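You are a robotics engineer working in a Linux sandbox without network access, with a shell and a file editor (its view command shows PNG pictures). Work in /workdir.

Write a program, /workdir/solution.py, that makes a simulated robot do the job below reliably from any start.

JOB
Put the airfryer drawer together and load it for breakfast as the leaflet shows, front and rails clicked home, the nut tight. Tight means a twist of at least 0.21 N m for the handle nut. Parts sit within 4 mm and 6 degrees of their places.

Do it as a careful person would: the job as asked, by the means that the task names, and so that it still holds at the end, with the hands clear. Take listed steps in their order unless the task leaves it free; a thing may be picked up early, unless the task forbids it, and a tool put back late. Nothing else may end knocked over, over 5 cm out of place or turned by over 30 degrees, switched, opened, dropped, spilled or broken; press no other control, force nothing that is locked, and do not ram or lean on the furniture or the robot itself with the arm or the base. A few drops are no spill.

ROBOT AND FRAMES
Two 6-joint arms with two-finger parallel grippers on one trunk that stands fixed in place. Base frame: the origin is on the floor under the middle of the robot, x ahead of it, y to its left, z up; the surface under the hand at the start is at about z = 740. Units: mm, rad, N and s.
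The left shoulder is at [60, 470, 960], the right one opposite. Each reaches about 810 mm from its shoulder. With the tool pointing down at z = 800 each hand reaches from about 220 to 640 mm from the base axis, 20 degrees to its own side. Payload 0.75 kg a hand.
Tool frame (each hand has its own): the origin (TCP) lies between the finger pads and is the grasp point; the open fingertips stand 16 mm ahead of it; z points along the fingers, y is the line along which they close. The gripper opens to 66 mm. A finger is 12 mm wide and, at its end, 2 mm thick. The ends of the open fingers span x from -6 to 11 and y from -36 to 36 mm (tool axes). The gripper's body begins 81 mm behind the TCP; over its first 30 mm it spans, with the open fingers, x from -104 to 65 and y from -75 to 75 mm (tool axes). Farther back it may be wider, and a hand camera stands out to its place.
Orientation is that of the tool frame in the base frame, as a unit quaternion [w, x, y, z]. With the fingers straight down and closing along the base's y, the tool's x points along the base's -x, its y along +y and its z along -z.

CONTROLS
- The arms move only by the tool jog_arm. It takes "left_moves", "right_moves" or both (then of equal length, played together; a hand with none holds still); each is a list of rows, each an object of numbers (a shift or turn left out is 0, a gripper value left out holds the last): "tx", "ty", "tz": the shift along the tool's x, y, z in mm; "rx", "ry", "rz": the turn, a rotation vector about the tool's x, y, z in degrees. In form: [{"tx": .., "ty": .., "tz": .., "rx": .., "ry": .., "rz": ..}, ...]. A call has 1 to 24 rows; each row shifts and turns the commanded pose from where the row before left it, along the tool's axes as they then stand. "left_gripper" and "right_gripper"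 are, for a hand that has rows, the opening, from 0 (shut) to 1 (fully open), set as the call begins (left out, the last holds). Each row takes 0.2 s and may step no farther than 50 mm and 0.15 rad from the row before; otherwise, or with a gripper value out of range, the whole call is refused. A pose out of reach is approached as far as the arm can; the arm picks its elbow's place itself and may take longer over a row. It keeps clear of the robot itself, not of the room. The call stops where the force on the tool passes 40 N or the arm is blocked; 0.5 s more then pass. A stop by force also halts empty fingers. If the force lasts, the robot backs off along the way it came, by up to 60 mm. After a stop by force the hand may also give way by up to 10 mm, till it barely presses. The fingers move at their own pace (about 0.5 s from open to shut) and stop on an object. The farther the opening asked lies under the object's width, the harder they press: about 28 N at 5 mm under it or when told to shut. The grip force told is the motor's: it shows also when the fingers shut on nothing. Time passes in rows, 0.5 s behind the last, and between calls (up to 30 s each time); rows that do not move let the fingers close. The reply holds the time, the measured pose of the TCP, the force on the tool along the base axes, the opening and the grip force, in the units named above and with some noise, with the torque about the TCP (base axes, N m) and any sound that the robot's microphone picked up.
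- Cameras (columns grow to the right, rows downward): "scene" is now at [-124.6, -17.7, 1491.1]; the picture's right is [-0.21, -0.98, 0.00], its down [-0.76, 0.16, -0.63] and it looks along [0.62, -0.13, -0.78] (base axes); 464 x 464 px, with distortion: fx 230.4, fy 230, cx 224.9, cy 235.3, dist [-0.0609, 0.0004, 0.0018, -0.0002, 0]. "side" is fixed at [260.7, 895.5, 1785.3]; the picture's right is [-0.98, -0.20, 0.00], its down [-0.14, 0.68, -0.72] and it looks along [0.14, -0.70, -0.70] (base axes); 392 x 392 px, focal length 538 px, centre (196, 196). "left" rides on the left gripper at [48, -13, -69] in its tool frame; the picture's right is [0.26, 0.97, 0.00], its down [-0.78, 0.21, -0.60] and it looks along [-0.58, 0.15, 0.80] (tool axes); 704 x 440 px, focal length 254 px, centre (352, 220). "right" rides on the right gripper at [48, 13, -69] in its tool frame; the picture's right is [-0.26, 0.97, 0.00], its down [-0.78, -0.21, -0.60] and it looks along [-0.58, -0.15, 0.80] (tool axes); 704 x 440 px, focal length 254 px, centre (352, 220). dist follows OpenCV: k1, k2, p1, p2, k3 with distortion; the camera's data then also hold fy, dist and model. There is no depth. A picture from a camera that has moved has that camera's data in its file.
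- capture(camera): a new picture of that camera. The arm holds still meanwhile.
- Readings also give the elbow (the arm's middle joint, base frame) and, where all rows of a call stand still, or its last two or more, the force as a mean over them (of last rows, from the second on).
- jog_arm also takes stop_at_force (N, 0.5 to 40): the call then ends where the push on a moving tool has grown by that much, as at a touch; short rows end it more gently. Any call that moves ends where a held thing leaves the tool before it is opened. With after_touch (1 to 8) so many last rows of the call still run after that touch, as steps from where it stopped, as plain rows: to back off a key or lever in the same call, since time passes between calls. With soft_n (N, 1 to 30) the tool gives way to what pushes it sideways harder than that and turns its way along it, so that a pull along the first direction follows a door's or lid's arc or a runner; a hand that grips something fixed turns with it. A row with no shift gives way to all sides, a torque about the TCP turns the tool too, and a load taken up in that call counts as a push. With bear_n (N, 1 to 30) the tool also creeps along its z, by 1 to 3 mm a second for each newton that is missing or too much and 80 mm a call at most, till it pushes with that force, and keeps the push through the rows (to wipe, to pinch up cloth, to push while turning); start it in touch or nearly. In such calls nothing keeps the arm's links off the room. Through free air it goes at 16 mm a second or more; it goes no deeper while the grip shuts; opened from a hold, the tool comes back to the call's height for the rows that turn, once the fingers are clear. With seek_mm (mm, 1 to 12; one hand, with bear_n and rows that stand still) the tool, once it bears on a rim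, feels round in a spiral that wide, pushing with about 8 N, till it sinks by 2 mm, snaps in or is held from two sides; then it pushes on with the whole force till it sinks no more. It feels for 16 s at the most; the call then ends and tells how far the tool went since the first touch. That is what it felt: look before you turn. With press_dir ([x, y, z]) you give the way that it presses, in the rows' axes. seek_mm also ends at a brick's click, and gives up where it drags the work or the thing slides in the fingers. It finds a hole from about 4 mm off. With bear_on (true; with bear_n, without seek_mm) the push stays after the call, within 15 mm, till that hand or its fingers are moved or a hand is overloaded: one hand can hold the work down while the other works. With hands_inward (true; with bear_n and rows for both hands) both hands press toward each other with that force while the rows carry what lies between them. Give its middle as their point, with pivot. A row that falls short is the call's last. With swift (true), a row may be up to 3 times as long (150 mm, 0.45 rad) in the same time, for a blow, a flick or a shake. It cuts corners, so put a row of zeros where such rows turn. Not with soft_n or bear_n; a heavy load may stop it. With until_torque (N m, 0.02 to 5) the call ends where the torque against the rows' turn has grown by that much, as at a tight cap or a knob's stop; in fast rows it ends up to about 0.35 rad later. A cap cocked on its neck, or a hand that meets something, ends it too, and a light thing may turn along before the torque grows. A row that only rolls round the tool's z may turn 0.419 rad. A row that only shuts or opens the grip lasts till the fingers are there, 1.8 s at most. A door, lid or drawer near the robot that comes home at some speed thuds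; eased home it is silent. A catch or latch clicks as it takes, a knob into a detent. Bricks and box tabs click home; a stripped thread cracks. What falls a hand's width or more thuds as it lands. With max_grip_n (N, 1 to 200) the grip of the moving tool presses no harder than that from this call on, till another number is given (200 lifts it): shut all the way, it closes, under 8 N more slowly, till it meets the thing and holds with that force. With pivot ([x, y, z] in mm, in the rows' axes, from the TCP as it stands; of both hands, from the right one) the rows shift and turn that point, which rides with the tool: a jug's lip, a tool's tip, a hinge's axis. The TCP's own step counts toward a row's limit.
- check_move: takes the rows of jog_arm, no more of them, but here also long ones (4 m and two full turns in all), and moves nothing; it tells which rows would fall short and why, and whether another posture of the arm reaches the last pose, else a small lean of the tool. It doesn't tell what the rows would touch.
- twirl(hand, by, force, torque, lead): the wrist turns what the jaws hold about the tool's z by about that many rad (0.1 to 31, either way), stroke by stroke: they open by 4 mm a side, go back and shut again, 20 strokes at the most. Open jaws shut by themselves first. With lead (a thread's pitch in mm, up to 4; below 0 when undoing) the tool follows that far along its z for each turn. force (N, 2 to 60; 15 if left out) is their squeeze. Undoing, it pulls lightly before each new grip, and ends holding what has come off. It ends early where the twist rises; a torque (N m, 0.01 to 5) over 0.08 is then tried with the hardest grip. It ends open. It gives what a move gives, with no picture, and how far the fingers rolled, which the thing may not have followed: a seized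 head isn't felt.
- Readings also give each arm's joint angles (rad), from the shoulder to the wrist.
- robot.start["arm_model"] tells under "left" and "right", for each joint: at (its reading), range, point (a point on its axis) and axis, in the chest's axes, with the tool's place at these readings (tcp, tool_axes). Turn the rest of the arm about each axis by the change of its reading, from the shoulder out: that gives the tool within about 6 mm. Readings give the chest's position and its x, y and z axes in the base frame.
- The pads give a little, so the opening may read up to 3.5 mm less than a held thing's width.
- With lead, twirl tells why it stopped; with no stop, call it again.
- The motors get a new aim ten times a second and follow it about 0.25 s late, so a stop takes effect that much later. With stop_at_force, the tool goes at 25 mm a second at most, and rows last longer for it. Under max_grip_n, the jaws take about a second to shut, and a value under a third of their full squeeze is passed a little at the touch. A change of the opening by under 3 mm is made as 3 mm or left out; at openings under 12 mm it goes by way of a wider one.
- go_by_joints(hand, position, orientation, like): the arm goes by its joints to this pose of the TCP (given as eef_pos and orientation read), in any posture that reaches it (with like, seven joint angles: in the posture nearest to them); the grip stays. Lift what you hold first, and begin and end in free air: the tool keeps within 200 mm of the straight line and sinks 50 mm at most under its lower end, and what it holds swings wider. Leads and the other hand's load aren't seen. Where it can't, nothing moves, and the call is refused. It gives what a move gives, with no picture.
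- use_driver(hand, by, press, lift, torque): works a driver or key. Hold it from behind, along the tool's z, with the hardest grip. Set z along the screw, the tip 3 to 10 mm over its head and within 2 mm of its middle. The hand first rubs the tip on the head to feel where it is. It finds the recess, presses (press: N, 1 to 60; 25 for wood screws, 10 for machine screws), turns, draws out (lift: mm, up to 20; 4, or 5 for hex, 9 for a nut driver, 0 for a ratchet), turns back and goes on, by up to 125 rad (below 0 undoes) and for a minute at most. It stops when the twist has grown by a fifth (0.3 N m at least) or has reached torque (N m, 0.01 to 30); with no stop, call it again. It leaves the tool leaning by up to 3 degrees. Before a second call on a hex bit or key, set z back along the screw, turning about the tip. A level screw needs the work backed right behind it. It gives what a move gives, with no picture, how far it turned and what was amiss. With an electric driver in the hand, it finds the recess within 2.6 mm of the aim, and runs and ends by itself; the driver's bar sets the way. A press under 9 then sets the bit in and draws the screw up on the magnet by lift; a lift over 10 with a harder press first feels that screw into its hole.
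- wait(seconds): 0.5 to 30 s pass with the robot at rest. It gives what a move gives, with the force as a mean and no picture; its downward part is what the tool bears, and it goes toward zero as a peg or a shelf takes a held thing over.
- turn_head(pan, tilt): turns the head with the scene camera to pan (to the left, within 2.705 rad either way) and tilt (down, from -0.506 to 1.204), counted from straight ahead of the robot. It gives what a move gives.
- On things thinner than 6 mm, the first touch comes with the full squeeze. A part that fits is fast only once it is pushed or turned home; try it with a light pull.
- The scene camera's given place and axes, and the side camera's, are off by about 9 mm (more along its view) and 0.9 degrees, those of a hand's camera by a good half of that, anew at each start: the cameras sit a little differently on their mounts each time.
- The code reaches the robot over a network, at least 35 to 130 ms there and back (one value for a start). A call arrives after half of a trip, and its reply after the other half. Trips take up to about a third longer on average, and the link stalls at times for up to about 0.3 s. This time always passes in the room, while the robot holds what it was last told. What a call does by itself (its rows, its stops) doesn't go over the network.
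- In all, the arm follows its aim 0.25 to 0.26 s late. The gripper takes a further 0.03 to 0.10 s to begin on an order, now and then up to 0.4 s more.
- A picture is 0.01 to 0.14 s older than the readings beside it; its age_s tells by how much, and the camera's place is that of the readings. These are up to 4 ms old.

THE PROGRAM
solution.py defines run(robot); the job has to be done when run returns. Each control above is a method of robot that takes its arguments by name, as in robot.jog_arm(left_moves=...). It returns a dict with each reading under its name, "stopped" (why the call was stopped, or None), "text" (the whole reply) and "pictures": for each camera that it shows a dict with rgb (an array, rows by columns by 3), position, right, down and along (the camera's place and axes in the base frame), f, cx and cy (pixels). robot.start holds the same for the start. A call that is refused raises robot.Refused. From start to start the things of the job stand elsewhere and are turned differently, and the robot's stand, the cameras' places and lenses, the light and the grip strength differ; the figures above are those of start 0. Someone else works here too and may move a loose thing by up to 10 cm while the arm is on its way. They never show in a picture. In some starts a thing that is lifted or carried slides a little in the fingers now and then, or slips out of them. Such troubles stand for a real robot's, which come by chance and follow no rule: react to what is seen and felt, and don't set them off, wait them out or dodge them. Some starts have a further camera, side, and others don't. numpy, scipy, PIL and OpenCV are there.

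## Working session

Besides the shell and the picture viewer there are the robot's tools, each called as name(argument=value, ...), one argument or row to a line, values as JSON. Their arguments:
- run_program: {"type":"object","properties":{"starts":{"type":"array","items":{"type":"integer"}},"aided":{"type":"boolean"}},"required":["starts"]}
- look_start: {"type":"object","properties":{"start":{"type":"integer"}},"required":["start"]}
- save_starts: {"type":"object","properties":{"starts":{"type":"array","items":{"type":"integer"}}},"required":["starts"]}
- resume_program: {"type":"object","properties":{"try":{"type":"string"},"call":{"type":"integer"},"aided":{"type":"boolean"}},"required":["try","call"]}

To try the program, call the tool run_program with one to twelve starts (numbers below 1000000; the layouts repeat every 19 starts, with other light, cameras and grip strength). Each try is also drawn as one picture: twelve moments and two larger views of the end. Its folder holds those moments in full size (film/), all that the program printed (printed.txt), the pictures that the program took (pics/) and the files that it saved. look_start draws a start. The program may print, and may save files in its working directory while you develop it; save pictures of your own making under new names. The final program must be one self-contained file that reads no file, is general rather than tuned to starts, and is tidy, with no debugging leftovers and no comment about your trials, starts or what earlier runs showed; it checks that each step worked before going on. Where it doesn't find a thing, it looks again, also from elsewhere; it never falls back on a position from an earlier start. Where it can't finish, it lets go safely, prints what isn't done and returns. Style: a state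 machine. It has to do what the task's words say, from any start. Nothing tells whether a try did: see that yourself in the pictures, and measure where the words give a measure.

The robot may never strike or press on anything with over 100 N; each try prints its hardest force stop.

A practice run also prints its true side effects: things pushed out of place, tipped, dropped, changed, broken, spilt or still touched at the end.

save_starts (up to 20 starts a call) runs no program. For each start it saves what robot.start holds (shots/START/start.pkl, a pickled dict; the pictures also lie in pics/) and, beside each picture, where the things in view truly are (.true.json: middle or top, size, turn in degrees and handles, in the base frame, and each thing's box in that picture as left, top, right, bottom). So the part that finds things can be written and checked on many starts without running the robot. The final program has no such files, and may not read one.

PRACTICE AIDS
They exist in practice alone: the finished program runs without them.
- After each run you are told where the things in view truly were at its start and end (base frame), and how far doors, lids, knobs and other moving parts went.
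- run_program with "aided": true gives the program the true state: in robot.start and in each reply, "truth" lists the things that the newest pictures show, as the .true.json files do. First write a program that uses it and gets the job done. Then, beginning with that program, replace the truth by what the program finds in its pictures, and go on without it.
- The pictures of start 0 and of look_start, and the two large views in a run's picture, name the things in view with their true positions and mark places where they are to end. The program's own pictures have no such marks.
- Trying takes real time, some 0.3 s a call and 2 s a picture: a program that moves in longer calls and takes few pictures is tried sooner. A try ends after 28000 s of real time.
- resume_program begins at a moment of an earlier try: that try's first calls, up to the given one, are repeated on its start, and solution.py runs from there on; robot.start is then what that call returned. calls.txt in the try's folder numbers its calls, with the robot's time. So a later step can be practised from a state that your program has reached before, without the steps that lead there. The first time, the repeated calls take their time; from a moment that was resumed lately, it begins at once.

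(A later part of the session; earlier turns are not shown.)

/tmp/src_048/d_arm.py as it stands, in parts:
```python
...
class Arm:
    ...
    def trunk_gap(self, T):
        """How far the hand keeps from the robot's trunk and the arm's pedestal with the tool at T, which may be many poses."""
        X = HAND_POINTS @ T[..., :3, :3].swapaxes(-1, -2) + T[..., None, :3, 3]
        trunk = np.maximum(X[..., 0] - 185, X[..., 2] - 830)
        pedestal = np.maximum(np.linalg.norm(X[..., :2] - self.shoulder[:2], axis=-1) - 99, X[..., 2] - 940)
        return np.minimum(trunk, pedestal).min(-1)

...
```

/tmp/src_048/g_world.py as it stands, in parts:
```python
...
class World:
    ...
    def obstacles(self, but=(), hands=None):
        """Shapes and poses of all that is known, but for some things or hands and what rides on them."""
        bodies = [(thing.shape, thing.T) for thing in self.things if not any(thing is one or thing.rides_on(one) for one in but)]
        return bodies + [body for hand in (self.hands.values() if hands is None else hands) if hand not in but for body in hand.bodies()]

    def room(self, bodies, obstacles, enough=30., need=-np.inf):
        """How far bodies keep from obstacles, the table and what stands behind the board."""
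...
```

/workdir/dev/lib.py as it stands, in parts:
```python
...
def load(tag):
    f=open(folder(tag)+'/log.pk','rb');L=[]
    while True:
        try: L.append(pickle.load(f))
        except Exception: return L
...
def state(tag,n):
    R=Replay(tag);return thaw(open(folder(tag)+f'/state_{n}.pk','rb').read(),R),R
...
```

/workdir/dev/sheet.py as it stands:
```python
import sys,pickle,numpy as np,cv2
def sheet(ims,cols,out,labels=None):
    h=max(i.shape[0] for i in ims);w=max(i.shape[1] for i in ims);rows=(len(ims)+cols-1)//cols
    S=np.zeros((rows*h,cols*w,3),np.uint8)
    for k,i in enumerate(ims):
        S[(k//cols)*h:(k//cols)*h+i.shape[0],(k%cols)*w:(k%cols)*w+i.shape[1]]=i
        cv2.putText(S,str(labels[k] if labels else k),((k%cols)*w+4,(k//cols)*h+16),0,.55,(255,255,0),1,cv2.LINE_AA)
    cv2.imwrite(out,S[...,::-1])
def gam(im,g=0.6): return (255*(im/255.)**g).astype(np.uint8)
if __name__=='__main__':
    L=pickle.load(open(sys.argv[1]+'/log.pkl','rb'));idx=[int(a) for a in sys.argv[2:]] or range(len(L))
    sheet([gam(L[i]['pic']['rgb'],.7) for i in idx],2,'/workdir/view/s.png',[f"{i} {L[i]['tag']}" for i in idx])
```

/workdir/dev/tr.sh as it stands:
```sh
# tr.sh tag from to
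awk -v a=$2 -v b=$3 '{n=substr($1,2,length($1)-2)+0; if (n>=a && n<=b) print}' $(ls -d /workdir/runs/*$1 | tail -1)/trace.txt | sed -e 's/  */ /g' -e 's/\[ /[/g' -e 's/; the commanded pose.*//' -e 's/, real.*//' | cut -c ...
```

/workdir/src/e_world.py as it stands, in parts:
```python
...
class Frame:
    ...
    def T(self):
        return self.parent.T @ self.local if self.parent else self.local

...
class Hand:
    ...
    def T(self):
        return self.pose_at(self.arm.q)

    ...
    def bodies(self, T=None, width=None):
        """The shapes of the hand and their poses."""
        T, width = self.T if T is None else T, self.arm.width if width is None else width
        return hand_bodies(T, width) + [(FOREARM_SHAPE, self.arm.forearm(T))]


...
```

run_program(
  starts=[423,424,425,426,427,428,429,430,431,432,434,436],
  aided=true,
)

```text
start 423: the program ran to its end; ended at 1780 s after 1063 calls; force stops 0; side effects: none; picture: runs/053_start423/film.png
truly, at the start (base frame, mm): fryer pan middle [538.0, -15.0, 789.0], turned 178.0 degrees; drawer handle middle [437.0, -258.0, 757.0], turned -4.0 degrees; crisper plate middle [570.0, 361.0, 769.0], turned -29.0 degrees; teal egg mould middle [466.0, 156.0, 768.0], turned -66.0 degrees; orange egg mould middle [325.0, 323.0, 768.0], turned 121.0 degrees; orange egg mould middle [401.0, 306.0, 768.0], turned -91.0 degrees; teal egg mould middle [402.0, 386.0, 768.0], turned -91.0 degrees; sausage spit middle [476.0, -304.0, 763.0], turned -91.0 degrees; sausage spit middle [475.0, -344.0, 763.0], turned -91.0 degrees; sausage spit middle [475.0, -384.0, 763.0], turned -91.0 degrees; sausage spit middle [474.0, -424.0, 763.0], turned -91.0 degrees; drawer front middle [541.0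, -204.0, 790.0], turned -91.0 degrees; handle nut middle [330.0, -175.0, 755.0], turned 89.0 degrees; notched rail middle [408.0, 1.0, 761.0], turned -91.0 degrees; notched rail middle [343.0, 5.0, 753.0], turned -90.0 degrees; white kitchen board middle [482.0, -20.0, 755.0], turned -91.0 degrees
truly, at the end (base frame, mm): fryer pan middle [410.0, -20.0, 789.0], turned 175.0 degrees; drawer handle middle [255.0, -4.0, 812.0], turned 171.0 degrees; crisper plate middle [423.0, -22.0, 777.0], turned 174.0 degrees; teal egg mould middle [464.0, -62.0, 772.0], turned 21.0 degrees; orange egg mould middle [471.0, 9.0, 772.0], turned 25.0 degrees; orange egg mould middle [375.0, -53.0, 772.0], turned -38.0 degrees; teal egg mould middle [382.0, 18.0, 772.0], turned -157.0 degrees; sausage spit middle [363.0, -11.0, 832.0], turned 174.0 degrees; sausage spit middle [403.0, -16.0, 832.0], turned 175.0 degrees; sausage spit middle [442.0, -18.0, 832.0], turned 174.0 degrees; sausage spit middle [483.0, -22.0, 832.0], turned 175.0 degrees; drawer front middle [301.0, -9.0, 800.0], turned 174.0 degrees; handle nut middle [289.0, -8.0, 829.0], turned 0.0 degrees; notched rail middle [414.0, -99.0, 827.0], turned 174.0 degrees; notched rail middle [429.0, 57.0, 827.0], turned 175.0 degrees
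[1062] The drawer is put together and loaded.
JUDGE 14/14 seen, worst 2.7 
calls 1063 clock 1780 real 1743 cpu 211 troubles 0

start 424: the program ran to its end; ended at 1923 s after 1124 calls; force stops 0; side effects: none; picture: runs/053_start424/film.png
truly, at the start (base frame, mm): fryer pan middle [558.0, -153.0, 789.0], turned -86.0 degrees; drawer handle middle [404.0, -287.0, 757.0], turned -89.0 degrees; crisper plate middle [584.0, 121.0, 773.0], turned 152.0 degrees; teal egg mould middle [393.0, 85.0, 768.0], turned -9.0 degrees; orange egg mould middle [326.0, 31.0, 768.0], turned -97.0 degrees; orange egg mould middle [459.0, 333.0, 766.0], turned -20.0 degrees; teal egg mould middle [520.0, 368.0, 760.0], turned -153.0 degrees; sausage spit middle [477.0, -410.0, 763.0], turned -89.0 degrees; sausage spit middle [478.0, -450.0, 763.0], turned -89.0 degrees; sausage spit middle [478.0, -490.0, 763.0], turned -89.0 degrees; sausage spit middle [479.0, -530.0, 763.0], turned -89.0 degrees; drawer front middle [539.0, -309.0, 790.0], turned -89.0 degrees; handle nut middle [355.0, -296.0, 755.0], turned 78.0 degrees; notched rail middle [401.0, -107.0, 761.0], turned -89.0 degrees; notched rail middle [349.0, -108.0, 761.0], turned -89.0 degrees; white kitchen board middle [476.0, -126.0, 755.0], turned -89.0 degrees
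truly, at the end (base frame, mm): fryer pan middle [398.0, -51.0, 789.0], turned -2.0 degrees; drawer handle middle [555.0, -57.0, 812.0], turned -5.0 degrees; crisper plate middle [387.0, -51.0, 777.0], turned 179.0 degrees; teal egg mould middle [343.0, -14.0, 772.0], turned -86.0 degrees; orange egg mould middle [432.0, -16.0, 772.0], turned -114.0 degrees; orange egg mould middle [341.0, -86.0, 772.0], turned -122.0 degrees; teal egg mould middle [431.0, -88.0, 772.0], turned -80.0 degrees; sausage spit middle [328.0, -55.0, 832.0], turned -2.0 degrees; sausage spit middle [479.0, -450.0, 763.0], turned -89.0 degrees; sausage spit middle [479.0, -490.0, 763.0], turned -89.0 degrees; sausage spit middle [368.0, -55.0, 832.0], turned -2.0 degrees; drawer front middle [508.0, -55.0, 800.0], turned -2.0 degrees; handle nut middle [520.0, -55.0, 829.0], turned 12.0 degrees; notched rail middle [389.0, 27.0, 827.0], turned 178.0 degrees; notched rail middle [385.0, -130.0, 827.0], turned 178.0 degrees; white kitchen board middle [477.0, -125.0, 755.0], turned -89.0 degrees
[1123] fetch: the left hand has no free way
[1123] fetch: the left hand has no free way
[1123] fetch: the left hand has no free way
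[1123] fetch: the left hand has no free way
[1123] fetch: the left hand has no free way
[1123] fetch: the left hand has no free way
[1123] fetch: the left hand has no free way
[1123] fetch: the left hand has no free way
[1123] fetch: the left hand has no free way
JUDGE 14/14 seen, worst 439.5 spit[  46 -391  -69]y-87t0 spit[  48 -431  -69]y-87t0
calls 1124 clock 1918 real 1895 cpu 242 troubles 9

start 425: the program ran to its end; ended at 2039 s after 1194 calls; force stops 0; side effects: none; picture: runs/053_start425/film.png
truly, at the start (base frame, mm): fryer pan middle [590.0, -210.0, 789.0], turned -163.0 degrees; drawer handle middle [415.0, -330.0, 757.0], turned -90.0 degrees; crisper plate middle [623.0, 112.0, 769.0], turned -105.0 degrees; teal egg mould middle [386.0, 294.0, 765.0], turned -38.0 degrees; orange egg mould middle [315.0, 60.0, 766.0], turned 121.0 degrees; orange egg mould middle [485.0, 294.0, 765.0], turned -70.0 degrees; teal egg mould middle [407.0, 151.0, 768.0], turned -33.0 degrees; sausage spit middle [486.0, -455.0, 763.0], turned -90.0 degrees; sausage spit middle [486.0, -495.0, 763.0], turned -90.0 degrees; sausage spit middle [486.0, -535.0, 763.0], turned -90.0 degrees; sausage spit middle [486.0, -575.0, 763.0], turned -90.0 degrees; drawer front middle [550.0, -354.0, 790.0], turned -90.0 degrees; handle nut middle [358.0, -330.0, 755.0], turned -90.0 degrees; notched rail middle [403.0, -139.0, 753.0], turned 87.0 degrees; notched rail middle [363.0, -150.0, 761.0], turned -90.0 degrees; white kitchen board middle [490.0, -170.0, 755.0], turned -90.0 degrees
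truly, at the end (base frame, mm): fryer pan middle [431.0, -45.0, 789.0], turned -83.0 degrees; drawer handle middle [449.0, -201.0, 812.0], turned -87.0 degrees; crisper plate middle [430.0, -35.0, 777.0], turned -83.0 degrees; teal egg mould middle [400.0, -84.0, 772.0], turned 159.0 degrees; orange egg mould middle [389.0, 5.0, 772.0], turned 85.0 degrees; orange egg mould middle [471.0, -76.0, 772.0], turned 166.0 degrees; teal egg mould middle [461.0, 14.0, 772.0], turned -54.0 degrees; sausage spit middle [424.0, -14.0, 832.0], turned -83.0 degrees; sausage spit middle [427.0, -55.0, 832.0], turned -83.0 degrees; sausage spit middle [418.0, 25.0, 832.0], turned -84.0 degrees; sausage spit middle [433.0, -94.0, 832.0], turned -83.0 degrees; drawer front middle [444.0, -154.0, 800.0], turned -83.0 degrees; handle nut middle [446.0, -166.0, 829.0], turned -56.0 degrees; notched rail middle [508.0, -24.0, 827.0], turned 97.0 degrees; notched rail middle [352.0, -43.0, 827.0], turned -83.0 degrees
[920] check: the rail does not sit in its place
[1193] The drawer is put together and loaded.
JUDGE 14/14 seen, worst 2.2 
calls 1194 clock 2039 real 1933 cpu 234 troubles 1

start 426: the program ran to its end; ended at 392 s after 209 calls; force stops 0; side effects: none; picture: runs/053_start426/film.png
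truly, at the start (base frame, mm): fryer pan middle [610.0, 56.0, 789.0], turned -102.0 degrees; drawer handle middle [351.0, -220.0, 757.0], turned 176.0 degrees; crisper plate middle [572.0, 382.0, 773.0], turned 82.0 degrees; teal egg mould middle [327.0, 328.0, 768.0], turned 30.0 degrees; orange egg mould middle [365.0, 179.0, 768.0], turned 87.0 degrees; orange egg mould middle [405.0, 341.0, 768.0], turned -91.0 degrees; teal egg mould middle [428.0, 534.0, 760.0], turned -120.0 degrees; sausage spit middle [474.0, -270.0, 763.0], turned -91.0 degrees; sausage spit middle [473.0, -310.0, 763.0], turned -91.0 degrees; sausage spit middle [472.0, -350.0, 763.0], turned -91.0 degrees; sausage spit middle [471.0, -390.0, 763.0], turned -91.0 degrees; drawer front middle [540.0, -171.0, 790.0], turned -91.0 degrees; handle nut middle [348.0, -143.0, 755.0], turned -91.0 degrees; notched rail middle [409.0, 36.0, 761.0], turned -91.0 degrees; notched rail middle [357.0, 37.0, 761.0], turned -91.0 degrees; white kitchen board middle [484.0, 15.0, 755.0], turned -91.0 degrees
truly, at the end (base frame, mm): fryer pan middle [427.0, -17.0, 789.0], turned -177.0 degrees; drawer handle middle [351.0, -220.0, 757.0], turned 176.0 degrees; crisper plate middle [572.0, 382.0, 773.0], turned 82.0 degrees; teal egg mould middle [327.0, 328.0, 768.0], turned 30.0 degrees; orange egg mould middle [365.0, 179.0, 768.0], turned 87.0 degrees; orange egg mould middle [405.0, 341.0, 768.0], turned -91.0 degrees; teal egg mould middle [428.0, 534.0, 760.0], turned -120.0 degrees; sausage spit middle [474.0, -270.0, 763.0], turned -91.0 degrees; sausage spit middle [473.0, -310.0, 763.0], turned -91.0 degrees; sausage spit middle [472.0, -350.0, 763.0], turned -91.0 degrees; sausage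 spit middle [471.0, -390.0, 763.0], turned -91.0 degrees; drawer front middle [318.0, -22.0, 800.0], turned -177.0 degrees; handle nut middle [348.0, -143.0, 755.0], turned -91.0 degrees; notched rail middle [332.0, -360.0, 761.0], turned 90.0 degrees; notched rail middle [504.0, 244.0, 761.0], turned -11.0 degrees; white kitchen board middle [484.0, 15.0, 755.0], turned -91.0 degrees
[208] fetch: the left hand has no free way
[208] fetch: the left hand has no free way
[208] fetch: the left hand has no free way
[208] fetch: the left hand has no free way
[208] fetch: the left hand has no free way
[208] fetch: the left hand has no free way
[208] fetch: the left hand has no free way
[208] fetch: the left hand has no free way
[208] fetch: the left hand has no free way
JUDGE 14/14 seen, worst 518.2 handle[-70 199 -55]y-7t0 plate[-154 -391   -4]y79t0 mould[  48 -314   -4]y0t0 mould[ 108 -163   -4]y0t0 mould[  60 -323   -4]y0t0
calls 209 clock 385 real 574 cpu 88 troubles 9

start 427: the program ran to its end; ended at 1964 s after 1226 calls; force stops 0; side effects: none; picture: runs/053_start427/film.png
truly, at the start (base frame, mm): fryer pan middle [614.0, -111.0, 789.0], turned 108.0 degrees; drawer handle middle [348.0, -358.0, 757.0], turned -1.0 degrees; crisper plate middle [639.0, 199.0, 769.0], turned -99.0 degrees; teal egg mould middle [441.0, 40.0, 768.0], turned 4.0 degrees; orange egg mould middle [332.0, 278.0, 768.0], turned 92.0 degrees; orange egg mould middle [503.0, 308.0, 768.0], turned 113.0 degrees; teal egg mould middle [431.0, 299.0, 768.0], turned 75.0 degrees; sausage spit middle [486.0, -405.0, 763.0], turned -90.0 degrees; sausage spit middle [486.0, -445.0, 763.0], turned -90.0 degrees; sausage spit middle [486.0, -485.0, 763.0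], turned -90.0 degrees; sausage spit middle [486.0, -525.0, 763.0], turned -90.0 degrees; drawer front middle [550.0, -304.0, 790.0], turned -90.0 degrees; handle nut middle [358.0, -280.0, 755.0], turned -90.0 degrees; notched rail middle [415.0, -100.0, 761.0], turned -90.0 degrees; notched rail middle [365.0, -82.0, 753.0], turned 76.0 degrees; white kitchen board middle [490.0, -120.0, 755.0], turned -90.0 degrees
truly, at the end (base frame, mm): fryer pan middle [420.0, -29.0, 789.0], turned -91.0 degrees; drawer handle middle [415.0, -186.0, 812.0], turned -94.0 degrees; crisper plate middle [422.0, -18.0, 777.0], turned -92.0 degrees; teal egg mould middle [459.0, 26.0, 772.0], turned -55.0 degrees; orange egg mould middle [387.0, 28.0, 772.0], turned 73.0 degrees; orange egg mould middle [457.0, -64.0, 772.0], turned -20.0 degrees; teal egg mould middle [385.0, -62.0, 772.0], turned 104.0 degrees; sausage spit middle [418.0, 43.0, 832.0], turned -91.0 degrees; sausage spit middle [417.0, -38.0, 832.0], turned -92.0 degrees; sausage spit middle [415.0, -78.0, 832.0], turned -91.0 degrees; sausage spit middle [418.0, 3.0, 832.0], turned -91.0 degrees; drawer front middle [417.0, -139.0, 800.0], turned -91.0 degrees; handle nut middle [417.0, -151.0, 829.0], turned -128.0 degrees; notched rail middle [499.0, -20.0, 827.0], turned -91.0 degrees; notched rail middle [342.0, -16.0, 827.0], turned 89.0 degrees; orange t-shirt middle [684.0, 554.0, 775.0], its own corners (two of the hem, then the upper outer ends) [[744.0, 578.0, 741.0], [693.0, 531.0, 741.0], [578.0, 565.0, 741.0], [660.0, 593.0, 741.0]], the middle of its top edge [668.0, 575.0, 817.0], 17% lying open
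[226] fetch: the right hand was stopped in lifting: stopped in row 6 (right hand): the held thin
[227] recover: the front has left the fingers
[929] check: the rail does not sit in its place
[1171] fit_in: the right hand was stopped on its way: stopped in row 7 (right hand): the held thi
[1172] recover: the spit has left the fingers
[1225] The drawer is put together and loaded.
JUDGE 14/14 seen, worst 2.3 
calls 1226 clock 1964 real 1892 cpu 228 troubles 5

start 428: the program ran to its end; ended at 1926 s after 1162 calls; force stops 0; side effects: none; picture: runs/053_start428/film.png
truly, at the start (base frame, mm): fryer pan middle [545.0, -69.0, 789.0], turned 60.0 degrees; drawer handle middle [265.0, -385.0, 754.0], turned 91.0 degrees; crisper plate middle [534.0, 286.0, 773.0], turned -49.0 degrees; teal egg mould middle [277.0, 139.0, 768.0], turned 36.0 degrees; orange egg mould middle [404.0, 125.0, 768.0], turned 133.0 degrees; orange egg mould middle [355.0, 255.0, 768.0], turned -90.0 degrees; teal egg mould middle [354.0, 377.0, 768.0], turned 105.0 degrees; sausage spit middle [436.0, -354.0, 763.0], turned -90.0 degrees; sausage spit middle [436.0, -394.0, 763.0], turned -90.0 degrees; sausage spit middle [436.0, -434.0, 763.0], turned -90.0 degrees; sausage spit middle [436.0, -474.0, 763.0], turned -90.0 degrees; drawer front middle [500.0, -254.0, 790.0], turned -90.0 degrees; handle nut middle [294.0, -215.0, 755.0], turned -100.0 degrees; notched rail middle [365.0, -50.0, 761.0], turned -90.0 degrees; notched rail middle [313.0, -50.0, 761.0], turned -90.0 degrees; white kitchen board middle [440.0, -70.0, 755.0], turned -90.0 degrees
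truly, at the end (base frame, mm): fryer pan middle [412.0, -56.0, 789.0], turned -44.0 degrees; drawer handle middle [525.0, -164.0, 812.0], turned -46.0 degrees; crisper plate middle [405.0, -49.0, 777.0], turned -43.0 degrees; teal egg mould middle [396.0, 8.0, 772.0], turned 38.0 degrees; orange egg mould middle [347.0, -45.0, 772.0], turned 100.0 degrees; orange egg mould middle [462.0, -53.0, 772.0], turned 176.0 degrees; teal egg mould middle [413.0, -106.0, 772.0], turned 168.0 degrees; sausage spit middle [357.0, -9.0, 832.0], turned -44.0 degrees; sausage spit middle [386.0, -37.0, 832.0], turned -44.0 degrees; sausage spit middle [444.0, -93.0, 832.0], turned -43.0 degrees; sausage spit middle [416.0, -64.0, 832.0], turned -44.0 degrees; drawer front middle [491.0, -131.0, 800.0], turned -44.0 degrees; handle nut middle [500.0, -140.0, 829.0], turned 164.0 degrees; notched rail middle [458.0, 9.0, 827.0], turned -43.0 degrees; notched rail middle [350.0, -104.0, 827.0], turned -44.0 degrees
[845] check: the plate does not sit in its place
[1161] The drawer is put together and loaded.
JUDGE 14/14 seen, worst 2.5 
calls 1162 clock 1926 real 1896 cpu 206 troubles 1

start 429: the program ran to its end; ended at 2536 s after 1530 calls; force stops 6, the hardest at 49 N; side effects: none; picture: runs/053_start429/film.png
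truly, at the start (base frame, mm): fryer pan middle [579.0, -33.0, 789.0], turned 72.0 degrees; drawer handle middle [410.0, -162.0, 757.0], turned -77.0 degrees; crisper plate middle [605.0, 207.0, 769.0], turned -6.0 degrees; teal egg mould middle [315.0, 185.0, 766.0], turned -6.0 degrees; orange egg mould middle [313.0, 411.0, 765.0], turned -103.0 degrees; orange egg mould middle [491.0, 523.0, 760.0], turned -116.0 degrees; teal egg mould middle [439.0, 396.0, 768.0], turned -94.0 degrees; sausage spit middle [486.0, -304.0, 763.0], turned -90.0 degrees; sausage spit middle [486.0, -344.0, 763.0], turned -90.0 degrees; sausage spit middle [486.0, -384.0, 763.0], turned -90.0 degrees; sausage spit middle [486.0, -424.0, 763.0], turned -90.0 degrees; drawer front middle [550.0, -204.0, 790.0], turned -90.0 degrees; handle nut middle [358.0, -180.0, 755.0], turned -90.0 degrees; notched rail middle [433.0, 11.0, 753.0], turned 97.0 degrees; notched rail middle [363.0, 0.0, 761.0], turned -90.0 degrees; white kitchen board middle [490.0, -20.0, 755.0], turned -90.0 degrees
truly, at the end (base frame, mm): fryer pan middle [418.0, 22.0, 789.0], turned 161.0 degrees; drawer handle middle [270.0, 73.0, 812.0], turned 159.0 degrees; crisper plate middle [429.0, 17.0, 777.0], turned -19.0 degrees; teal egg mould middle [460.0, -31.0, 772.0], turned 89.0 degrees; orange egg mould middle [375.0, -2.0, 772.0], turned -19.0 degrees; orange egg mould middle [483.0, 37.0, 772.0], turned 132.0 degrees; teal egg mould middle [398.0, 66.0, 772.0], turned -142.0 degrees; sausage spit middle [412.0, 29.0, 832.0], turned 161.0 degrees; sausage spit middle [449.0, 17.0, 832.0], turned 161.0 degrees; sausage spit middle [374.0, 42.0, 832.0], turned 161.0 degrees; sausage spit middle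 [487.0, 3.0, 832.0], turned 161.0 degrees; drawer front middle [314.0, 58.0, 800.0], turned 161.0 degrees; handle nut middle [303.0, 61.0, 829.0], turned 137.0 degrees; notched rail middle [403.0, -56.0, 827.0], turned -19.0 degrees; notched rail middle [454.0, 92.0, 827.0], turned -19.0 degrees
[411] decide: there is no way to put the handle in
[423] drag: the right hand was stopped: stopped in row 6 (right hand): the force on the tool pas
[432] drag: the right hand was stopped: stopped in row 8 (right hand): the force on the tool pas
[479] drag: the right hand was stopped: stopped in row 8 (right hand): the force on the tool pas
[1186] check: the rail does not sit in its place
[1529] The drawer is put together and loaded.
JUDGE 14/14 seen, worst 1.4 
calls 1530 clock 2536 real 2274 cpu 311 troubles 5

start 430: the program ran to its end; ended at 398 s after 197 calls; force stops 6, the hardest at 40 N; side effects: none; picture: runs/053_start430/film.png
truly, at the start (base frame, mm): fryer pan middle [541.0, 19.0, 789.0], turned -177.0 degrees; drawer handle middle [370.0, -171.0, 757.0], turned -91.0 degrees; crisper plate middle [554.0, 221.0, 769.0], turned -9.0 degrees; teal egg mould middle [328.0, 142.0, 768.0], turned 63.0 degrees; orange egg mould middle [301.0, 223.0, 768.0], turned -25.0 degrees; orange egg mould middle [495.0, 402.0, 768.0], turned 163.0 degrees; teal egg mould middle [356.0, 320.0, 768.0], turned 120.0 degrees; sausage spit middle [440.0, -297.0, 763.0], turned -91.0 degrees; sausage spit middle [439.0, -337.0, 763.0], turned -91.0 degrees; sausage spit middle [439.0, -377.0, 763.0], turned -91.0 degrees; sausage spit middle [438.0, -417.0, 763.0], turned -91.0 degrees; drawer front middle [504.0, -197.0, 790.0], turned -91.0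 degrees; handle nut middle [313.0, -171.0, 755.0], turned -91.0 degrees; notched rail middle [371.0, 9.0, 761.0], turned -91.0 degrees; notched rail middle [319.0, 9.0, 761.0], turned -91.0 degrees; white kitchen board middle [446.0, -12.0, 755.0], turned -91.0 degrees
truly, at the end (base frame, mm): fryer pan middle [396.0, -66.0, 800.0], turned 136.0 degrees; drawer handle middle [355.0, -171.0, 757.0], turned -90.0 degrees; crisper plate middle [554.0, 221.0, 769.0], turned -9.0 degrees; teal egg mould middle [328.0, 142.0, 768.0], turned 63.0 degrees; orange egg mould middle [301.0, 223.0, 768.0], turned -25.0 degrees; orange egg mould middle [495.0, 402.0, 768.0], turned 163.0 degrees; teal egg mould middle [356.0, 320.0, 768.0], turned 120.0 degrees; sausage spit middle [440.0, -297.0, 763.0], turned -91.0 degrees; sausage spit middle [439.0, -337.0, 763.0], turned -91.0 degrees; sausage spit middle [439.0, -377.0, 763.0], turned -91.0 degrees; sausage spit middle [438.0, -417.0, 763.0], turned -91.0 degrees; drawer front middle [318.0, 11.0, 811.0], turned 137.0 degrees; handle nut middle [313.0, -171.0, 755.0], turned -91.0 degrees; notched rail middle [384.0, 388.0, 761.0], turned 149.0 degrees; notched rail middle [585.0, -321.0, 761.0], turned -88.0 degrees; white kitchen board middle [446.0, -12.0, 755.0], turned -91.0 degrees
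[74] fetch: the rail has left the fingers
[170] insert: the front does not come into line with its seat
[174] search: the right hand was stopped on its way: stopped in row 8 (right hand): the force on
[178] survey: the right hand was stopped on its way: stopped in row 3 (right hand): the force on
[182] survey: the right hand was stopped on its way: stopped in row 3 (right hand): the force on
[186] survey: the right hand was stopped on its way: stopped in row 3 (right hand): the force on
[190] survey: the right hand was stopped on its way: stopped in row 3 (right hand): the force on
[194] survey: the right hand was stopped on its way: stopped in row 5 (right hand): the force on
[196] recover: the right hand was stopped in lifting: stopped in row 8 (right hand): the held th
JUDGE 14/14 seen, worst 482.7 handle[-200  104  -66]y134t0 plate[  97 -316  -18]y35t3 mould[160 -66 -14]y0t0 mould[ 236 -178  -14]y0t0 mould[ 310 -369  -14]y0t0
calls 197 clock 398 real 636 cpu 108 troubles 9

start 431: the program ran to its end; ended at 2026 s after 1249 calls; force stops 0; side effects: none; picture: runs/053_start431/film.png
truly, at the start (base frame, mm): fryer pan middle [600.0, -137.0, 789.0], turned 168.0 degrees; drawer handle middle [415.0, -280.0, 757.0], turned -90.0 degrees; crisper plate middle [630.0, 116.0, 769.0], turned -106.0 degrees; teal egg mould middle [336.0, 220.0, 768.0], turned 70.0 degrees; orange egg mould middle [408.0, 70.0, 768.0], turned 82.0 degrees; orange egg mould middle [407.0, 349.0, 764.0], turned -180.0 degrees; teal egg mould middle [483.0, 289.0, 768.0], turned -96.0 degrees; sausage spit middle [486.0, -405.0, 763.0], turned -90.0 degrees; sausage spit middle [486.0, -445.0, 763.0], turned -90.0 degrees; sausage spit middle [486.0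, -485.0, 763.0], turned -90.0 degrees; sausage spit middle [486.0, -525.0, 763.0], turned -90.0 degrees; drawer front middle [550.0, -304.0, 790.0], turned -90.0 degrees; handle nut middle [366.0, -261.0, 755.0], turned 171.0 degrees; notched rail middle [415.0, -100.0, 761.0], turned -90.0 degrees; notched rail middle [363.0, -100.0, 761.0], turned -90.0 degrees; white kitchen board middle [490.0, -120.0, 755.0], turned -90.0 degrees
truly, at the end (base frame, mm): fryer pan middle [434.0, -26.0, 789.0], turned -76.0 degrees; drawer handle middle [471.0, -178.0, 812.0], turned -79.0 degrees; crisper plate middle [433.0, -16.0, 777.0], turned -76.0 degrees; teal egg mould middle [457.0, 37.0, 772.0], turned 13.0 degrees; orange egg mould middle [388.0, 19.0, 772.0], turned -10.0 degrees; orange egg mould middle [479.0, -51.0, 772.0], turned 48.0 degrees; teal egg mould middle [409.0, -68.0, 772.0], turned -99.0 degrees; sausage spit middle [442.0, -73.0, 832.0], turned -76.0 degrees; sausage spit middle [413.0, 43.0, 832.0], turned -76.0 degrees; sausage spit middle [422.0, 4.0, 832.0], turned -76.0 degrees; sausage spit middle [432.0, -34.0, 832.0], turned -76.0 degrees; drawer front middle [461.0, -132.0, 800.0], turned -76.0 degrees; handle nut middle [463.0, -144.0, 829.0], turned -168.0 degrees; notched rail middle [507.0, 4.0, 827.0], turned -76.0 degrees; notched rail middle [355.0, -34.0, 827.0], turned -76.0 degrees
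[1248] The drawer is put together and loaded.
JUDGE 14/14 seen, worst 2.9 
calls 1249 clock 2026 real 1913 cpu 243 troubles 0

start 432: the program ran to its end; ended at 1989 s after 1222 calls; force stops 0; side effects: none; picture: runs/053_start432/film.png
truly, at the start (base frame, mm): fryer pan middle [629.0, -145.0, 789.0], turned -89.0 degrees; drawer handle middle [326.0, -423.0, 757.0], turned -52.0 degrees; crisper plate middle [551.0, 189.0, 773.0], turned 61.0 degrees; teal egg mould middle [338.0, 88.0, 768.0], turned 131.0 degrees; orange egg mould middle [335.0, 186.0, 768.0], turned -38.0 degrees; orange egg mould middle [532.0, 384.0, 760.0], turned 96.0 degrees; teal egg mould middle [405.0, 285.0, 768.0], turned -90.0 degrees; sausage spit middle [486.0, -405.0, 763.0], turned -90.0 degrees; sausage spit middle [486.0, -445.0, 763.0], turned -90.0 degrees; sausage spit middle [486.0, -485.0, 763.0], turned -90.0 degrees; sausage spit middle [486.0, -525.0, 763.0], turned -90.0 degrees; drawer front middle [550.0, -304.0, 790.0], turned -90.0 degrees; handle nut middle [358.0, -280.0, 755.0], turned -90.0 degrees; notched rail middle [415.0, -100.0, 761.0], turned -90.0 degrees; notched rail middle [363.0, -100.0, 761.0], turned -90.0 degrees; white kitchen board middle [490.0, -120.0, 755.0], turned -90.0 degrees
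truly, at the end (base frame, mm): fryer pan middle [438.0, -51.0, 789.0], turned -63.0 degrees; drawer handle middle [510.0, -189.0, 812.0], turned -62.0 degrees; crisper plate middle [435.0, -41.0, 777.0], turned 117.0 degrees; teal egg mould middle [446.0, 15.0, 772.0], turned 157.0 degrees; orange egg mould middle [382.0, -18.0, 772.0], turned -52.0 degrees; orange egg mould middle [487.0, -65.0, 772.0], turned -20.0 degrees; teal egg mould middle [423.0, -98.0, 772.0], turned -48.0 degrees; sausage spit middle [402.0, 11.0, 832.0], turned -63.0 degrees; sausage spit middle [420.0, -25.0, 832.0], turned -63.0 degrees; sausage spit middle [438.0, -60.0, 832.0], turned -63.0 degrees; sausage spit middle [456.0, -96.0, 832.0], turned -63.0 degrees; drawer front middle [487.0, -148.0, 800.0], turned -63.0 degrees; handle nut middle [493.0, -159.0, 829.0], turned -56.0 degrees; notched rail middle [363.0, -76.0, 827.0], turned -63.0 degrees; notched rail middle [503.0, -5.0, 827.0], turned -63.0 degrees
[141] fit_in: the right hand was stopped on its way: stopped in row 6 (right hand): the held thi
[142] recover: the front has left the fingers
[1221] The drawer is put together and loaded.
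JUDGE 14/14 seen, worst 2.3 
calls 1222 clock 1989 real 1987 cpu 238 troubles 2

start 434: the program ran to its end; ended at 2085 s after 1280 calls; force stops 0; side effects: none; picture: runs/053_start434/film.png
truly, at the start (base frame, mm): fryer pan middle [623.0, 130.0, 789.0], turned -88.0 degrees; drawer handle middle [344.0, -271.0, 757.0], turned -70.0 degrees; crisper plate middle [557.0, 342.0, 773.0], turned -89.0 degrees; teal egg mould middle [369.0, 229.0, 768.0], turned 3.0 degrees; orange egg mould middle [305.0, 412.0, 765.0], turned 9.0 degrees; orange egg mould middle [400.0, 403.0, 768.0], turned -89.0 degrees; teal egg mould middle [515.0, 483.0, 768.0], turned -18.0 degrees; sausage spit middle [494.0, -204.0, 763.0], turned -89.0 degrees; sausage spit middle [495.0, -244.0, 763.0], turned -89.0 degrees; sausage spit middle [496.0, -284.0, 763.0], turned -89.0 degrees; sausage spit middle [496.0, -324.0, 763.0], turned -89.0 degrees; drawer front middle [545.0, -58.0, 772.0], turned 14.0 degrees; handle nut middle [363.0, -82.0, 755.0], turned -89.0 degrees; notched rail middle [411.0, 44.0, 753.0], turned -102.0 degrees; notched rail middle [365.0, 98.0, 761.0], turned -89.0 degrees; white kitchen board middle [492.0, 80.0, 755.0], turned -89.0 degrees
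truly, at the end (base frame, mm): fryer pan middle [404.0, -12.0, 789.0], turned 148.0 degrees; drawer handle middle [272.0, 72.0, 812.0], turned 144.0 degrees; crisper plate middle [416.0, -19.0, 777.0], turned -32.0 degrees; teal egg mould middle [435.0, -73.0, 772.0], turned 78.0 degrees; orange egg mould middle [358.0, -25.0, 772.0], turned 87.0 degrees; orange egg mould middle [473.0, -12.0, 772.0], turned -178.0 degrees; teal egg mould middle [396.0, 36.0, 772.0], turned -94.0 degrees; sausage spit middle [468.0, -46.0, 832.0], turned 148.0 degrees; sausage spit middle [434.0, -25.0, 832.0], turned 148.0 degrees; sausage spit middle [366.0, 18.0, 832.0], turned 148.0 degrees; sausage spit middle [400.0, -4.0, 832.0], turned 148.0 degrees; drawer front middle [311.0, 46.0, 800.0], turned 148.0 degrees; handle nut middle [301.0, 52.0, 829.0], turned -87.0 degrees; notched rail middle [373.0, -85.0, 827.0], turned 148.0 degrees; notched rail middle [456.0, 48.0, 827.0], turned -32.0 degrees
[47] hand_over: the right hand was stopped on its way: stopped in row 5 (right hand): the held 
[48] recover: the front has left the fingers
[1124] fetch: the right hand was stopped in lifting: stopped in row 8 (right hand): the held thin
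[1125] recover: the spit has left the fingers
[1279] The drawer is put together and loaded.
JUDGE 14/14 seen, worst 2.5 
calls 1280 clock 2084 real 1958 cpu 249 troubles 4

start 436: the program ran to its end; ended at 1810 s after 1047 calls; force stops 0; side effects: none; picture: runs/053_start436/film.png
truly, at the start (base frame, mm): fryer pan middle [530.0, 48.0, 789.0], turned -175.0 degrees; drawer handle middle [379.0, -145.0, 757.0], turned 75.0 degrees; crisper plate middle [532.0, 285.0, 773.0], turned 74.0 degrees; teal egg mould middle [322.0, 217.0, 768.0], turned -106.0 degrees; orange egg mould middle [278.0, 443.0, 768.0], turned -2.0 degrees; orange egg mould middle [429.0, 484.0, 765.0], turned -144.0 degrees; teal egg mould middle [349.0, 426.0, 768.0], turned -89.0 degrees; sausage spit middle [440.0, -263.0, 763.0], turned -89.0 degrees; sausage spit middle [441.0, -303.0, 763.0], turned -89.0 degrees; sausage spit middle [441.0, -343.0, 763.0], turned -89.0 degrees; sausage spit middle [442.0, -383.0, 763.0], turned -89.0 degrees; drawer front middle [503.0, -161.0, 790.0], turned -89.0 degrees; handle nut middle [310.0, -140.0, 755.0], turned -89.0 degrees; notched rail middle [365.0, 41.0, 761.0], turned -89.0 degrees; notched rail middle [313.0, 40.0, 761.0], turned -89.0 degrees; white kitchen board middle [440.0, 22.0, 755.0], turned -89.0 degrees
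truly, at the end (base frame, mm): fryer pan middle [381.0, 6.0, 789.0], turned -174.0 degrees; drawer handle middle [225.0, -10.0, 812.0], turned -177.0 degrees; crisper plate middle [393.0, 5.0, 777.0], turned 6.0 degrees; teal egg mould middle [442.0, -26.0, 772.0], turned -171.0 degrees; orange egg mould middle [434.0, 46.0, 772.0], turned -134.0 degrees; orange egg mould middle [353.0, -35.0, 772.0], turned -129.0 degrees; teal egg mould middle [345.0, 37.0, 772.0], turned -127.0 degrees; sausage spit middle [452.0, 18.0, 832.0], turned -174.0 degrees; sausage spit middle [333.0, 3.0, 832.0], turned -174.0 degrees; sausage spit middle [412.0, 13.0, 832.0], turned -174.0 degrees; sausage spit middle [372.0, 11.0, 832.0], turned -174.0 degrees; drawer front middle [272.0, -6.0, 800.0], turned -174.0 degrees; handle nut middle [260.0, -7.0, 829.0], turned 122.0 degrees; notched rail middle [384.0, 85.0, 827.0], turned 6.0 degrees; notched rail middle [400.0, -71.0, 827.0], turned -174.0 degrees
[1046] The drawer is put together and loaded.
JUDGE 14/14 seen, worst 2.5 
calls 1047 clock 1810 real 1724 cpu 200 troubles 0
```

```bash
cd /workdir/dev; export OMP_NUM_THREADS=1 OPENBLAS_NUM_THREADS=1 PYTHONPATH=.:$PYTHONPATH; sh tr.sh 053_start427 215 240 170; sh tr.sh 053_start432 132 150 170; sh tr.sh 053_start434 36 55 170; cat > tmp.py <<'E'
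from lib import *
for tag,a,b in (('053_start427',222,228),('053_start432',137,143),('053_start434',43,49)):
  for e in load(tag):
    if a<=e[0]<=b:
      r=e[3]
      if e[1]!='capture': print(e[0],e[1],{k:(v if not k.endswith('moves') else len(v)) for k,v in e[2].items() if k not in('position','orientation','like')},np.array(r['right_eef_pos']),r['right_grip_width'],r['right_grip_force'],r.get('heard'))
      else: print(e[0],[(t['centre'],t['yaw'],t['tilt']) for t in r.get('truth',[]) if t['name'] in('drawer front',)])
E
python3 tmp.py
```

```text
[217] look r board:0.84/31 front:0.82/70 spit:0.79/30 spit:0.78/26 spit:0.78/31 spit:0.77/30 rail:0.69/32 
[219] look r front:0.74/87 spit:0.81/36 spit:0.81/33 
[225] closed 19.4 [-0.4 -0. -0.8] rot[-0. -0.1 -0. ]
[226] jog_arm: stopped in row 6 (right hand): the held thing left the tool
[226] !! fetch: the right hand was stopped in lifting: stopped in row 6 (right hand): the held thing left the tool
[226] == recover (394 s
[227] look r front:0.48/55 spit:0.81/36 spit:0.79/32 grip [0.9 -0.7 -1.3] rot[-1.8 4.1 -0.1] w0.0
[227] !! recover: the front has left the fingers
[227] == recover (394 s
[227] == search front (394 s
[230] look r board:0.83/67 spit:0.82/30 spit:0.82/32 spit:0.81/33 spit:0.79/33 rail:0.76/55 
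[230] == fetch front cost 1.4 right lean 0 at [0. 0. 78.5] final (400 s
[233] look r board:0.85/32 front:0.82/80 spit:0.79/31 spit:0.77/25 spit:0.76/30 spit:0.76/30 rail:0.69/37 
[235] look r front:0.67/95 spit:0.81/36 spit:0.81/34 spit:0.81/26 
[133] look r front:0.85/82 spit:0.84/35 spit:0.86/31 
[138] closed 19.4 [-0. -0. -0.4] rot[-0. -0.1 0. ]
[140] look r front:0.84/74 spit:0.85/36 spit:0.86/31 grip [0.1 -0.1 0. ] rot[-0.8 -0.3 -0. ] w19.4
[140] == fit_in front (278 s
[141] jog_arm: stopped in row 6 (right hand): the held thing left the tool
[141] !! fit_in: the right hand was stopped on its way: stopped in row 6 (right hand): the held thing left the tool
[141] == recover (280 s
[142] look r pan:0.83/55 front:0.14/41 seat [68.8 -2. 37.6] rot[-0. -0.1 -11. ] grip [0.1 -0.1 0. ] rot[-0.8 -0.3 -0. ] w0.0
[142] !! recover: the front has left the fingers
[142] == recover (280 s
[142] == search front (280 s
[145] look r board:0.86/71 pan:0.84/59 spit:0.85/32 spit:0.85/31 spit:0.86/29 spit:0.86/28 rail:0.83/39 
[145] == fetch front cost 1.5 right lean 0 at [0. 0. 78.5] final (288 s
[148] look r pan:0.83/40 front:0.86/69 spit:0.84/26 
[150] look r pan:0.80/39 front:0.85/85 
[37] look r pan:0.74/79 front:0.80/153 rail:0.71/37 
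[44] closed 27.6 [1. 0. 0.1] rot[0. 0.1 -0. ]
[46] look r pan:0.79/28 front:0.70/141 rail:0.70/36 grip [1.1 0.3 0. ] rot[0.2 0.1 -0.1] w27.6
[46] == hand_over front (116 s
[47] jog_arm: stopped in row 5 (right hand): the held thing left the tool
[47] !! hand_over: the right hand was stopped on its way: stopped in row 5 (right hand): the held thing left the tool
[47] == recover (118 s
[48] look r front:0.17/149 rail:0.80/44 grip [1.1 0.3 0. ] rot[0.2 0.1 -0.1] w0.0
[48] !! recover: the front has left the fingers
[48] == recover (118 s
[48] == search front (118 s
[51] look r board:0.84/86 pan:0.76/61 plate:0.82/50 rail:0.75/40 
[51] == arrange (127 s
[51] == fetch front cost 5.8 right lean 115 at [25. 0. 34.] > handover to [405.6 295.4] (127 s
[55] look r board:0.85/36 front:0.68/141 spit:0.81/34 spit:0.82/29 rail:0.80/40 rail:0.76/55 
222 jog_arm {'right_moves': 4} [ 553.8 -286.3  853.2] 33.8 0.2 None
223 jog_arm {'right_moves': 4} [ 552.2 -287.6  856. ] 33.8 0.1 None
224 jog_arm {'right_moves': 8} [ 553.7 -286.4  836.5] 33.8 0.0 None
225 jog_arm {'right_moves': 1, 'right_gripper': 0.0, 'max_grip_n': 200.0} [ 553.7 -286.2  836.5] 19.4 33.1 None
226 jog_arm {'right_moves': 9} [ 553.  -286.3  859.6] 0.0 25.4 None
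227 [([547.0, -303.0, 790.0], -90.0, 0)]
228 jog_arm {'right_moves': 1, 'right_gripper': 1.0, 'max_grip_n': 200.0} [ 552.1 -286.6  859.4] 65.4 0.0 None
137 jog_arm {'right_moves': 8} [ 553.6 -290.   836.5] 33.8 0.0 None
138 jog_arm {'right_moves': 1, 'right_gripper': 0.0, 'max_grip_n': 200.0} [ 553.9 -289.6  836.4] 19.4 33.1 None
139 jog_arm {'right_moves': 9} [ 552.4 -290.4  862.8] 19.4 32.8 None
140 [([548.0, -304.0, 817.0], -90.0, 1)]
141 jog_arm {'right_moves': 12} [ 520.2 -187.6  884.3] 0.0 25.9 None
142 [([535.0, -244.0, 790.0], -79.0, 0)]
143 jog_arm {'right_moves': 1, 'right_gripper': 1.0, 'max_grip_n': 200.0} [ 519.8 -187.6  884.1] 65.9 0.1 None
43 jog_arm {'right_moves': 4} [543.4 -71.2 791.1] 42.9 0.1 None
44 jog_arm {'right_moves': 1, 'right_gripper': 0.0, 'max_grip_n': 200.0} [543.4 -71.1 791.2] 27.6 27.3 None
45 jog_arm {'right_moves': 9} [541.6 -72.7 816.2] 27.6 26.9 None
46 [([544.0, -60.0, 797.0], 42.0, 91)]
47 jog_arm {'right_moves': 18} [534.4 -71.2 853.7] 0.0 21.2 None
48 [([543.0, -64.0, 772.0], 14.0, 90)]
49 jog_arm {'right_moves': 1, 'right_gripper': 1.0, 'max_grip_n': 200.0} [534.6 -71.1 853.9] 66.0 0.0 None
```

```bash
cd /workdir/dev; export OMP_NUM_THREADS=1 OPENBLAS_NUM_THREADS=1 PYTHONPATH=.:$PYTHONPATH; sh tr.sh 053_start424 1105 1123 150 | head -22; sh tr.sh 053_start426 195 208 150 | head -20; cat > tmp.py <<'E'
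from lib import *
for tag,n in (('053_start424',1123),('053_start426',208)):
    job,R=state(tag,n);w=job.world
    for s,h in w.hands.items(): print(s,h.T[:3,3],h.T[:3,2],'q',h.arm.q,'trunk',h.arm.trunk_gap(h.T),'room',w.room(h.bodies(),w.obstacles(but=[h])),h.arm.width)
E
python3 tmp.py; sed -n 1,119p ../src/g_world.py | grep -n -A14 "def obstacles"
```

```text
[1106] look l board:0.84/35 pan:0.75/36 spit:0.78/51 spit:0.80/44 rail:0.72/43 rail:0.71/43 seat [-0.1 -0.4 15.3] rot[-0.3 -0.5 -0.2]
[1107] look r pan:0.82/34 plate:0.86/61 mould:0.72/53 spit:0.83/29 spit:0.80/55 rail:0.82/30 seat [-0.3 -1.6 15.1] rot[-0.2 -0.8 -0.1] grip [-0.6 -0. 
[1109] look l board:0.84/35 pan:0.75/37 spit:0.78/51 spit:0.79/44 rail:0.74/43 rail:0.71/43 seat [0.2 0.6 16.1] rot[-0.1 -0.4 0.2]
[1110] look r pan:0.82/34 plate:0.86/55 mould:0.73/53 spit:0.84/29 spit:0.81/55 rail:0.82/26 seat [0.6 0.3 15.9] rot[-0. -0.8 0.3] grip [-0.5 0. 0.2] 
[1117] sink 13:-0.8,-0.7,-0.1 10:-0.6,0.1,1.7 7:-0.1,0.3,1.7 4:-1.5,-0.9,-1.4 1:-0.4,-0.1,0.7 -2:-0.3,0.2,3.2 -5:-0.3,1.0,3.4
[1118] look r pan:0.83/27 plate:0.84/61 mould:0.70/58 spit:0.80/57 rail:0.80/41 seat [0. -0.2 0.9] rot[1.1 -0.2 -0.2] grip [-1.4 0.1 3.2] rot[-0.1 1.5
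[1119] look l board:0.84/35 pan:0.75/35 spit:0.76/51 spit:0.82/30 rail:0.72/43 rail:0.76/43 seat [0. -0.1 1.5] rot[0.3 -0.7 -0.3]
[1119] == release (1914 s
[1121] == check (1918 s
[1122] look l board:0.84/35 pan:0.73/40 spit:0.77/51 spit:0.83/34 rail:0.72/43 rail:0.75/43 
[1123] look r board:0.85/29 pan:0.80/36 front:0.86/32 plate:0.86/64 mould:0.73/45 mould:0.73/26 spit:0.82/31 spit:0.82/65 rail:0.77/56 rail:0.77/26 
[1123] sits spit [-0.1 -0.2 2.1] rot[0.3 -0. -0.2]
[1123] == fetch spit cost 0.1 right lean 10 at [0. 0. 0.5] final (1918 s
[1123] !! fetch: the left hand has no free way
[1123] == recover (1918 s
[1123] == fetch spit cost 0.1 right lean 10 at [0. 0. 0.5] final (1918 s
[1123] !! fetch: the left hand has no free way
[1123] == recover (1918 s
[1123] == fetch spit cost 0.1 right lean 10 at [0. 0. 0.5] final (1918 s
[1123] !! fetch: the left hand has no free way
[1123] == recover (1918 s
[1123] == fetch spit cost 0.1 right lean 10 at [0. 0. 0.5] final (1918 s
[198] sink 28:-0.4,-1.7,0.1 25:-0.6,0.3,0.1 22:-0.3,0.5,0.3 19:0.1,0.9,-0.3 16:-0.2,0.4,0.2 13:-0.5,0.3,2.2 10:-0.1,0.1,1.8 7:-0.1,0.6,-1.1 4:-0.3,0.3
[199] look r front:0.83/89 mould:0.77/28 seat [-0.5 0.2 2. ] rot[0.1 -0.3 0. ] grip [-0.9 -0.5 1.4] rot[-1.4 -0.8 -0.1] w19.3
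[200] look l board:0.85/51 pan:0.80/25 front:0.75/88 seat [-0. 0.1 1.7] rot[-0. -0.4 0.1]
[200] == push_home (377 s
[201] jog_arm: None snap
[203] look r front:0.82/89 mould:0.79/27 seat [-0.3 0.7 0.7] rot[0.3 -0. 0.1] grip [-0.8 -0.5 1.3] rot[-1.5 -1.2 -0.3] w19.3
[204] look l board:0.85/51 pan:0.73/25 front:0.75/88 seat [-0.3 0.6 0.7] rot[0. -0. 0.2]
[204] == release (381 s
[206] == check (385 s
[207] look l board:0.85/52 pan:0.77/30 front:0.76/95 
[208] look r board:0.85/43 pan:0.86/52 front:0.76/83 mould:0.78/32 
[208] sits front [-0. 0. 0.6] rot[-0.1 0.2 -0. ]
[208] == fetch handle cost 0.0 right lean 0 at [32. 0. 9.] final (385 s
[208] !! fetch: the left hand has no free way
[208] == recover (385 s
[208] == fetch handle cost 0.0 right lean 0 at [32. 0. 9.] final (385 s
[208] !! fetch: the left hand has no free way
[208] == recover (385 s
[208] == fetch handle cost 0.0 right lean 0 at [32. 0. 9.] final (385 s
[208] !! fetch: the left hand has no free way
left [186.38 -17.13 949.03] [ 0.76 -0.2  -0.61] q [-1.63  0.45  1.58  0.99  1.12 -2.47] trunk 92.01520511950866 room 30.0 41.0
right [371.41 -37.41 892.1 ] [ 0.   -0.01 -1.  ] q [ 0.93  0.7   1.08 -0.02  1.42 -0.64] trunk 121.26290696212175 room 30.0 36.7
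left [ 99.65  -4.59 987.31] [ 0.76 -0.18 -0.63] q [-1.81  0.38  1.53  0.91  1.37 -2.52] trunk 130.3459296556365 room 30.0 65.8
right [336.19  -4.97 905.15] [-0.01 -0.16 -0.99] q [ 1.07  0.88  0.69 -0.07  1.71 -0.51] trunk 116.02886464603898 room 30.0 34.4
57:    def obstacles(self, but=(), hands=None):
58-        """Shapes and poses of all that is known, but for some things or hands and what rides on them."""
59-        bodies = [(thing.shape, thing.T) for thing in self.things if not any(thing is one or thing.rides_on(one) for one in but)]
60-        return bodies + [body for hand in (self.hands.values() if hands is None else hands) if hand not in but for body in hand.bodies()]
61-
62-    def room(self, bodies, obstacles, enough=30., need=-np.inf):
63-        """How far bodies keep from obstacles, the table and what stands behind the board."""
64-        corners = np.vstack([apply(T, shape.all) for shape, T in bodies])
65-        least = min(enough, corners[:, 2].min() - TABLE_TOP)
66-        if self.board.found:
67-            behind = apply(inv(self.board.T), corners)
68-            least = min(least, np.min(BOARD_HALF[1] + 95 + .3 * behind[:, 2] - behind[:, 1]))
69-        return least_gap(bodies, obstacles, least, need)
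70-
71-    def clear(self, bodies, obstacles, need):
```

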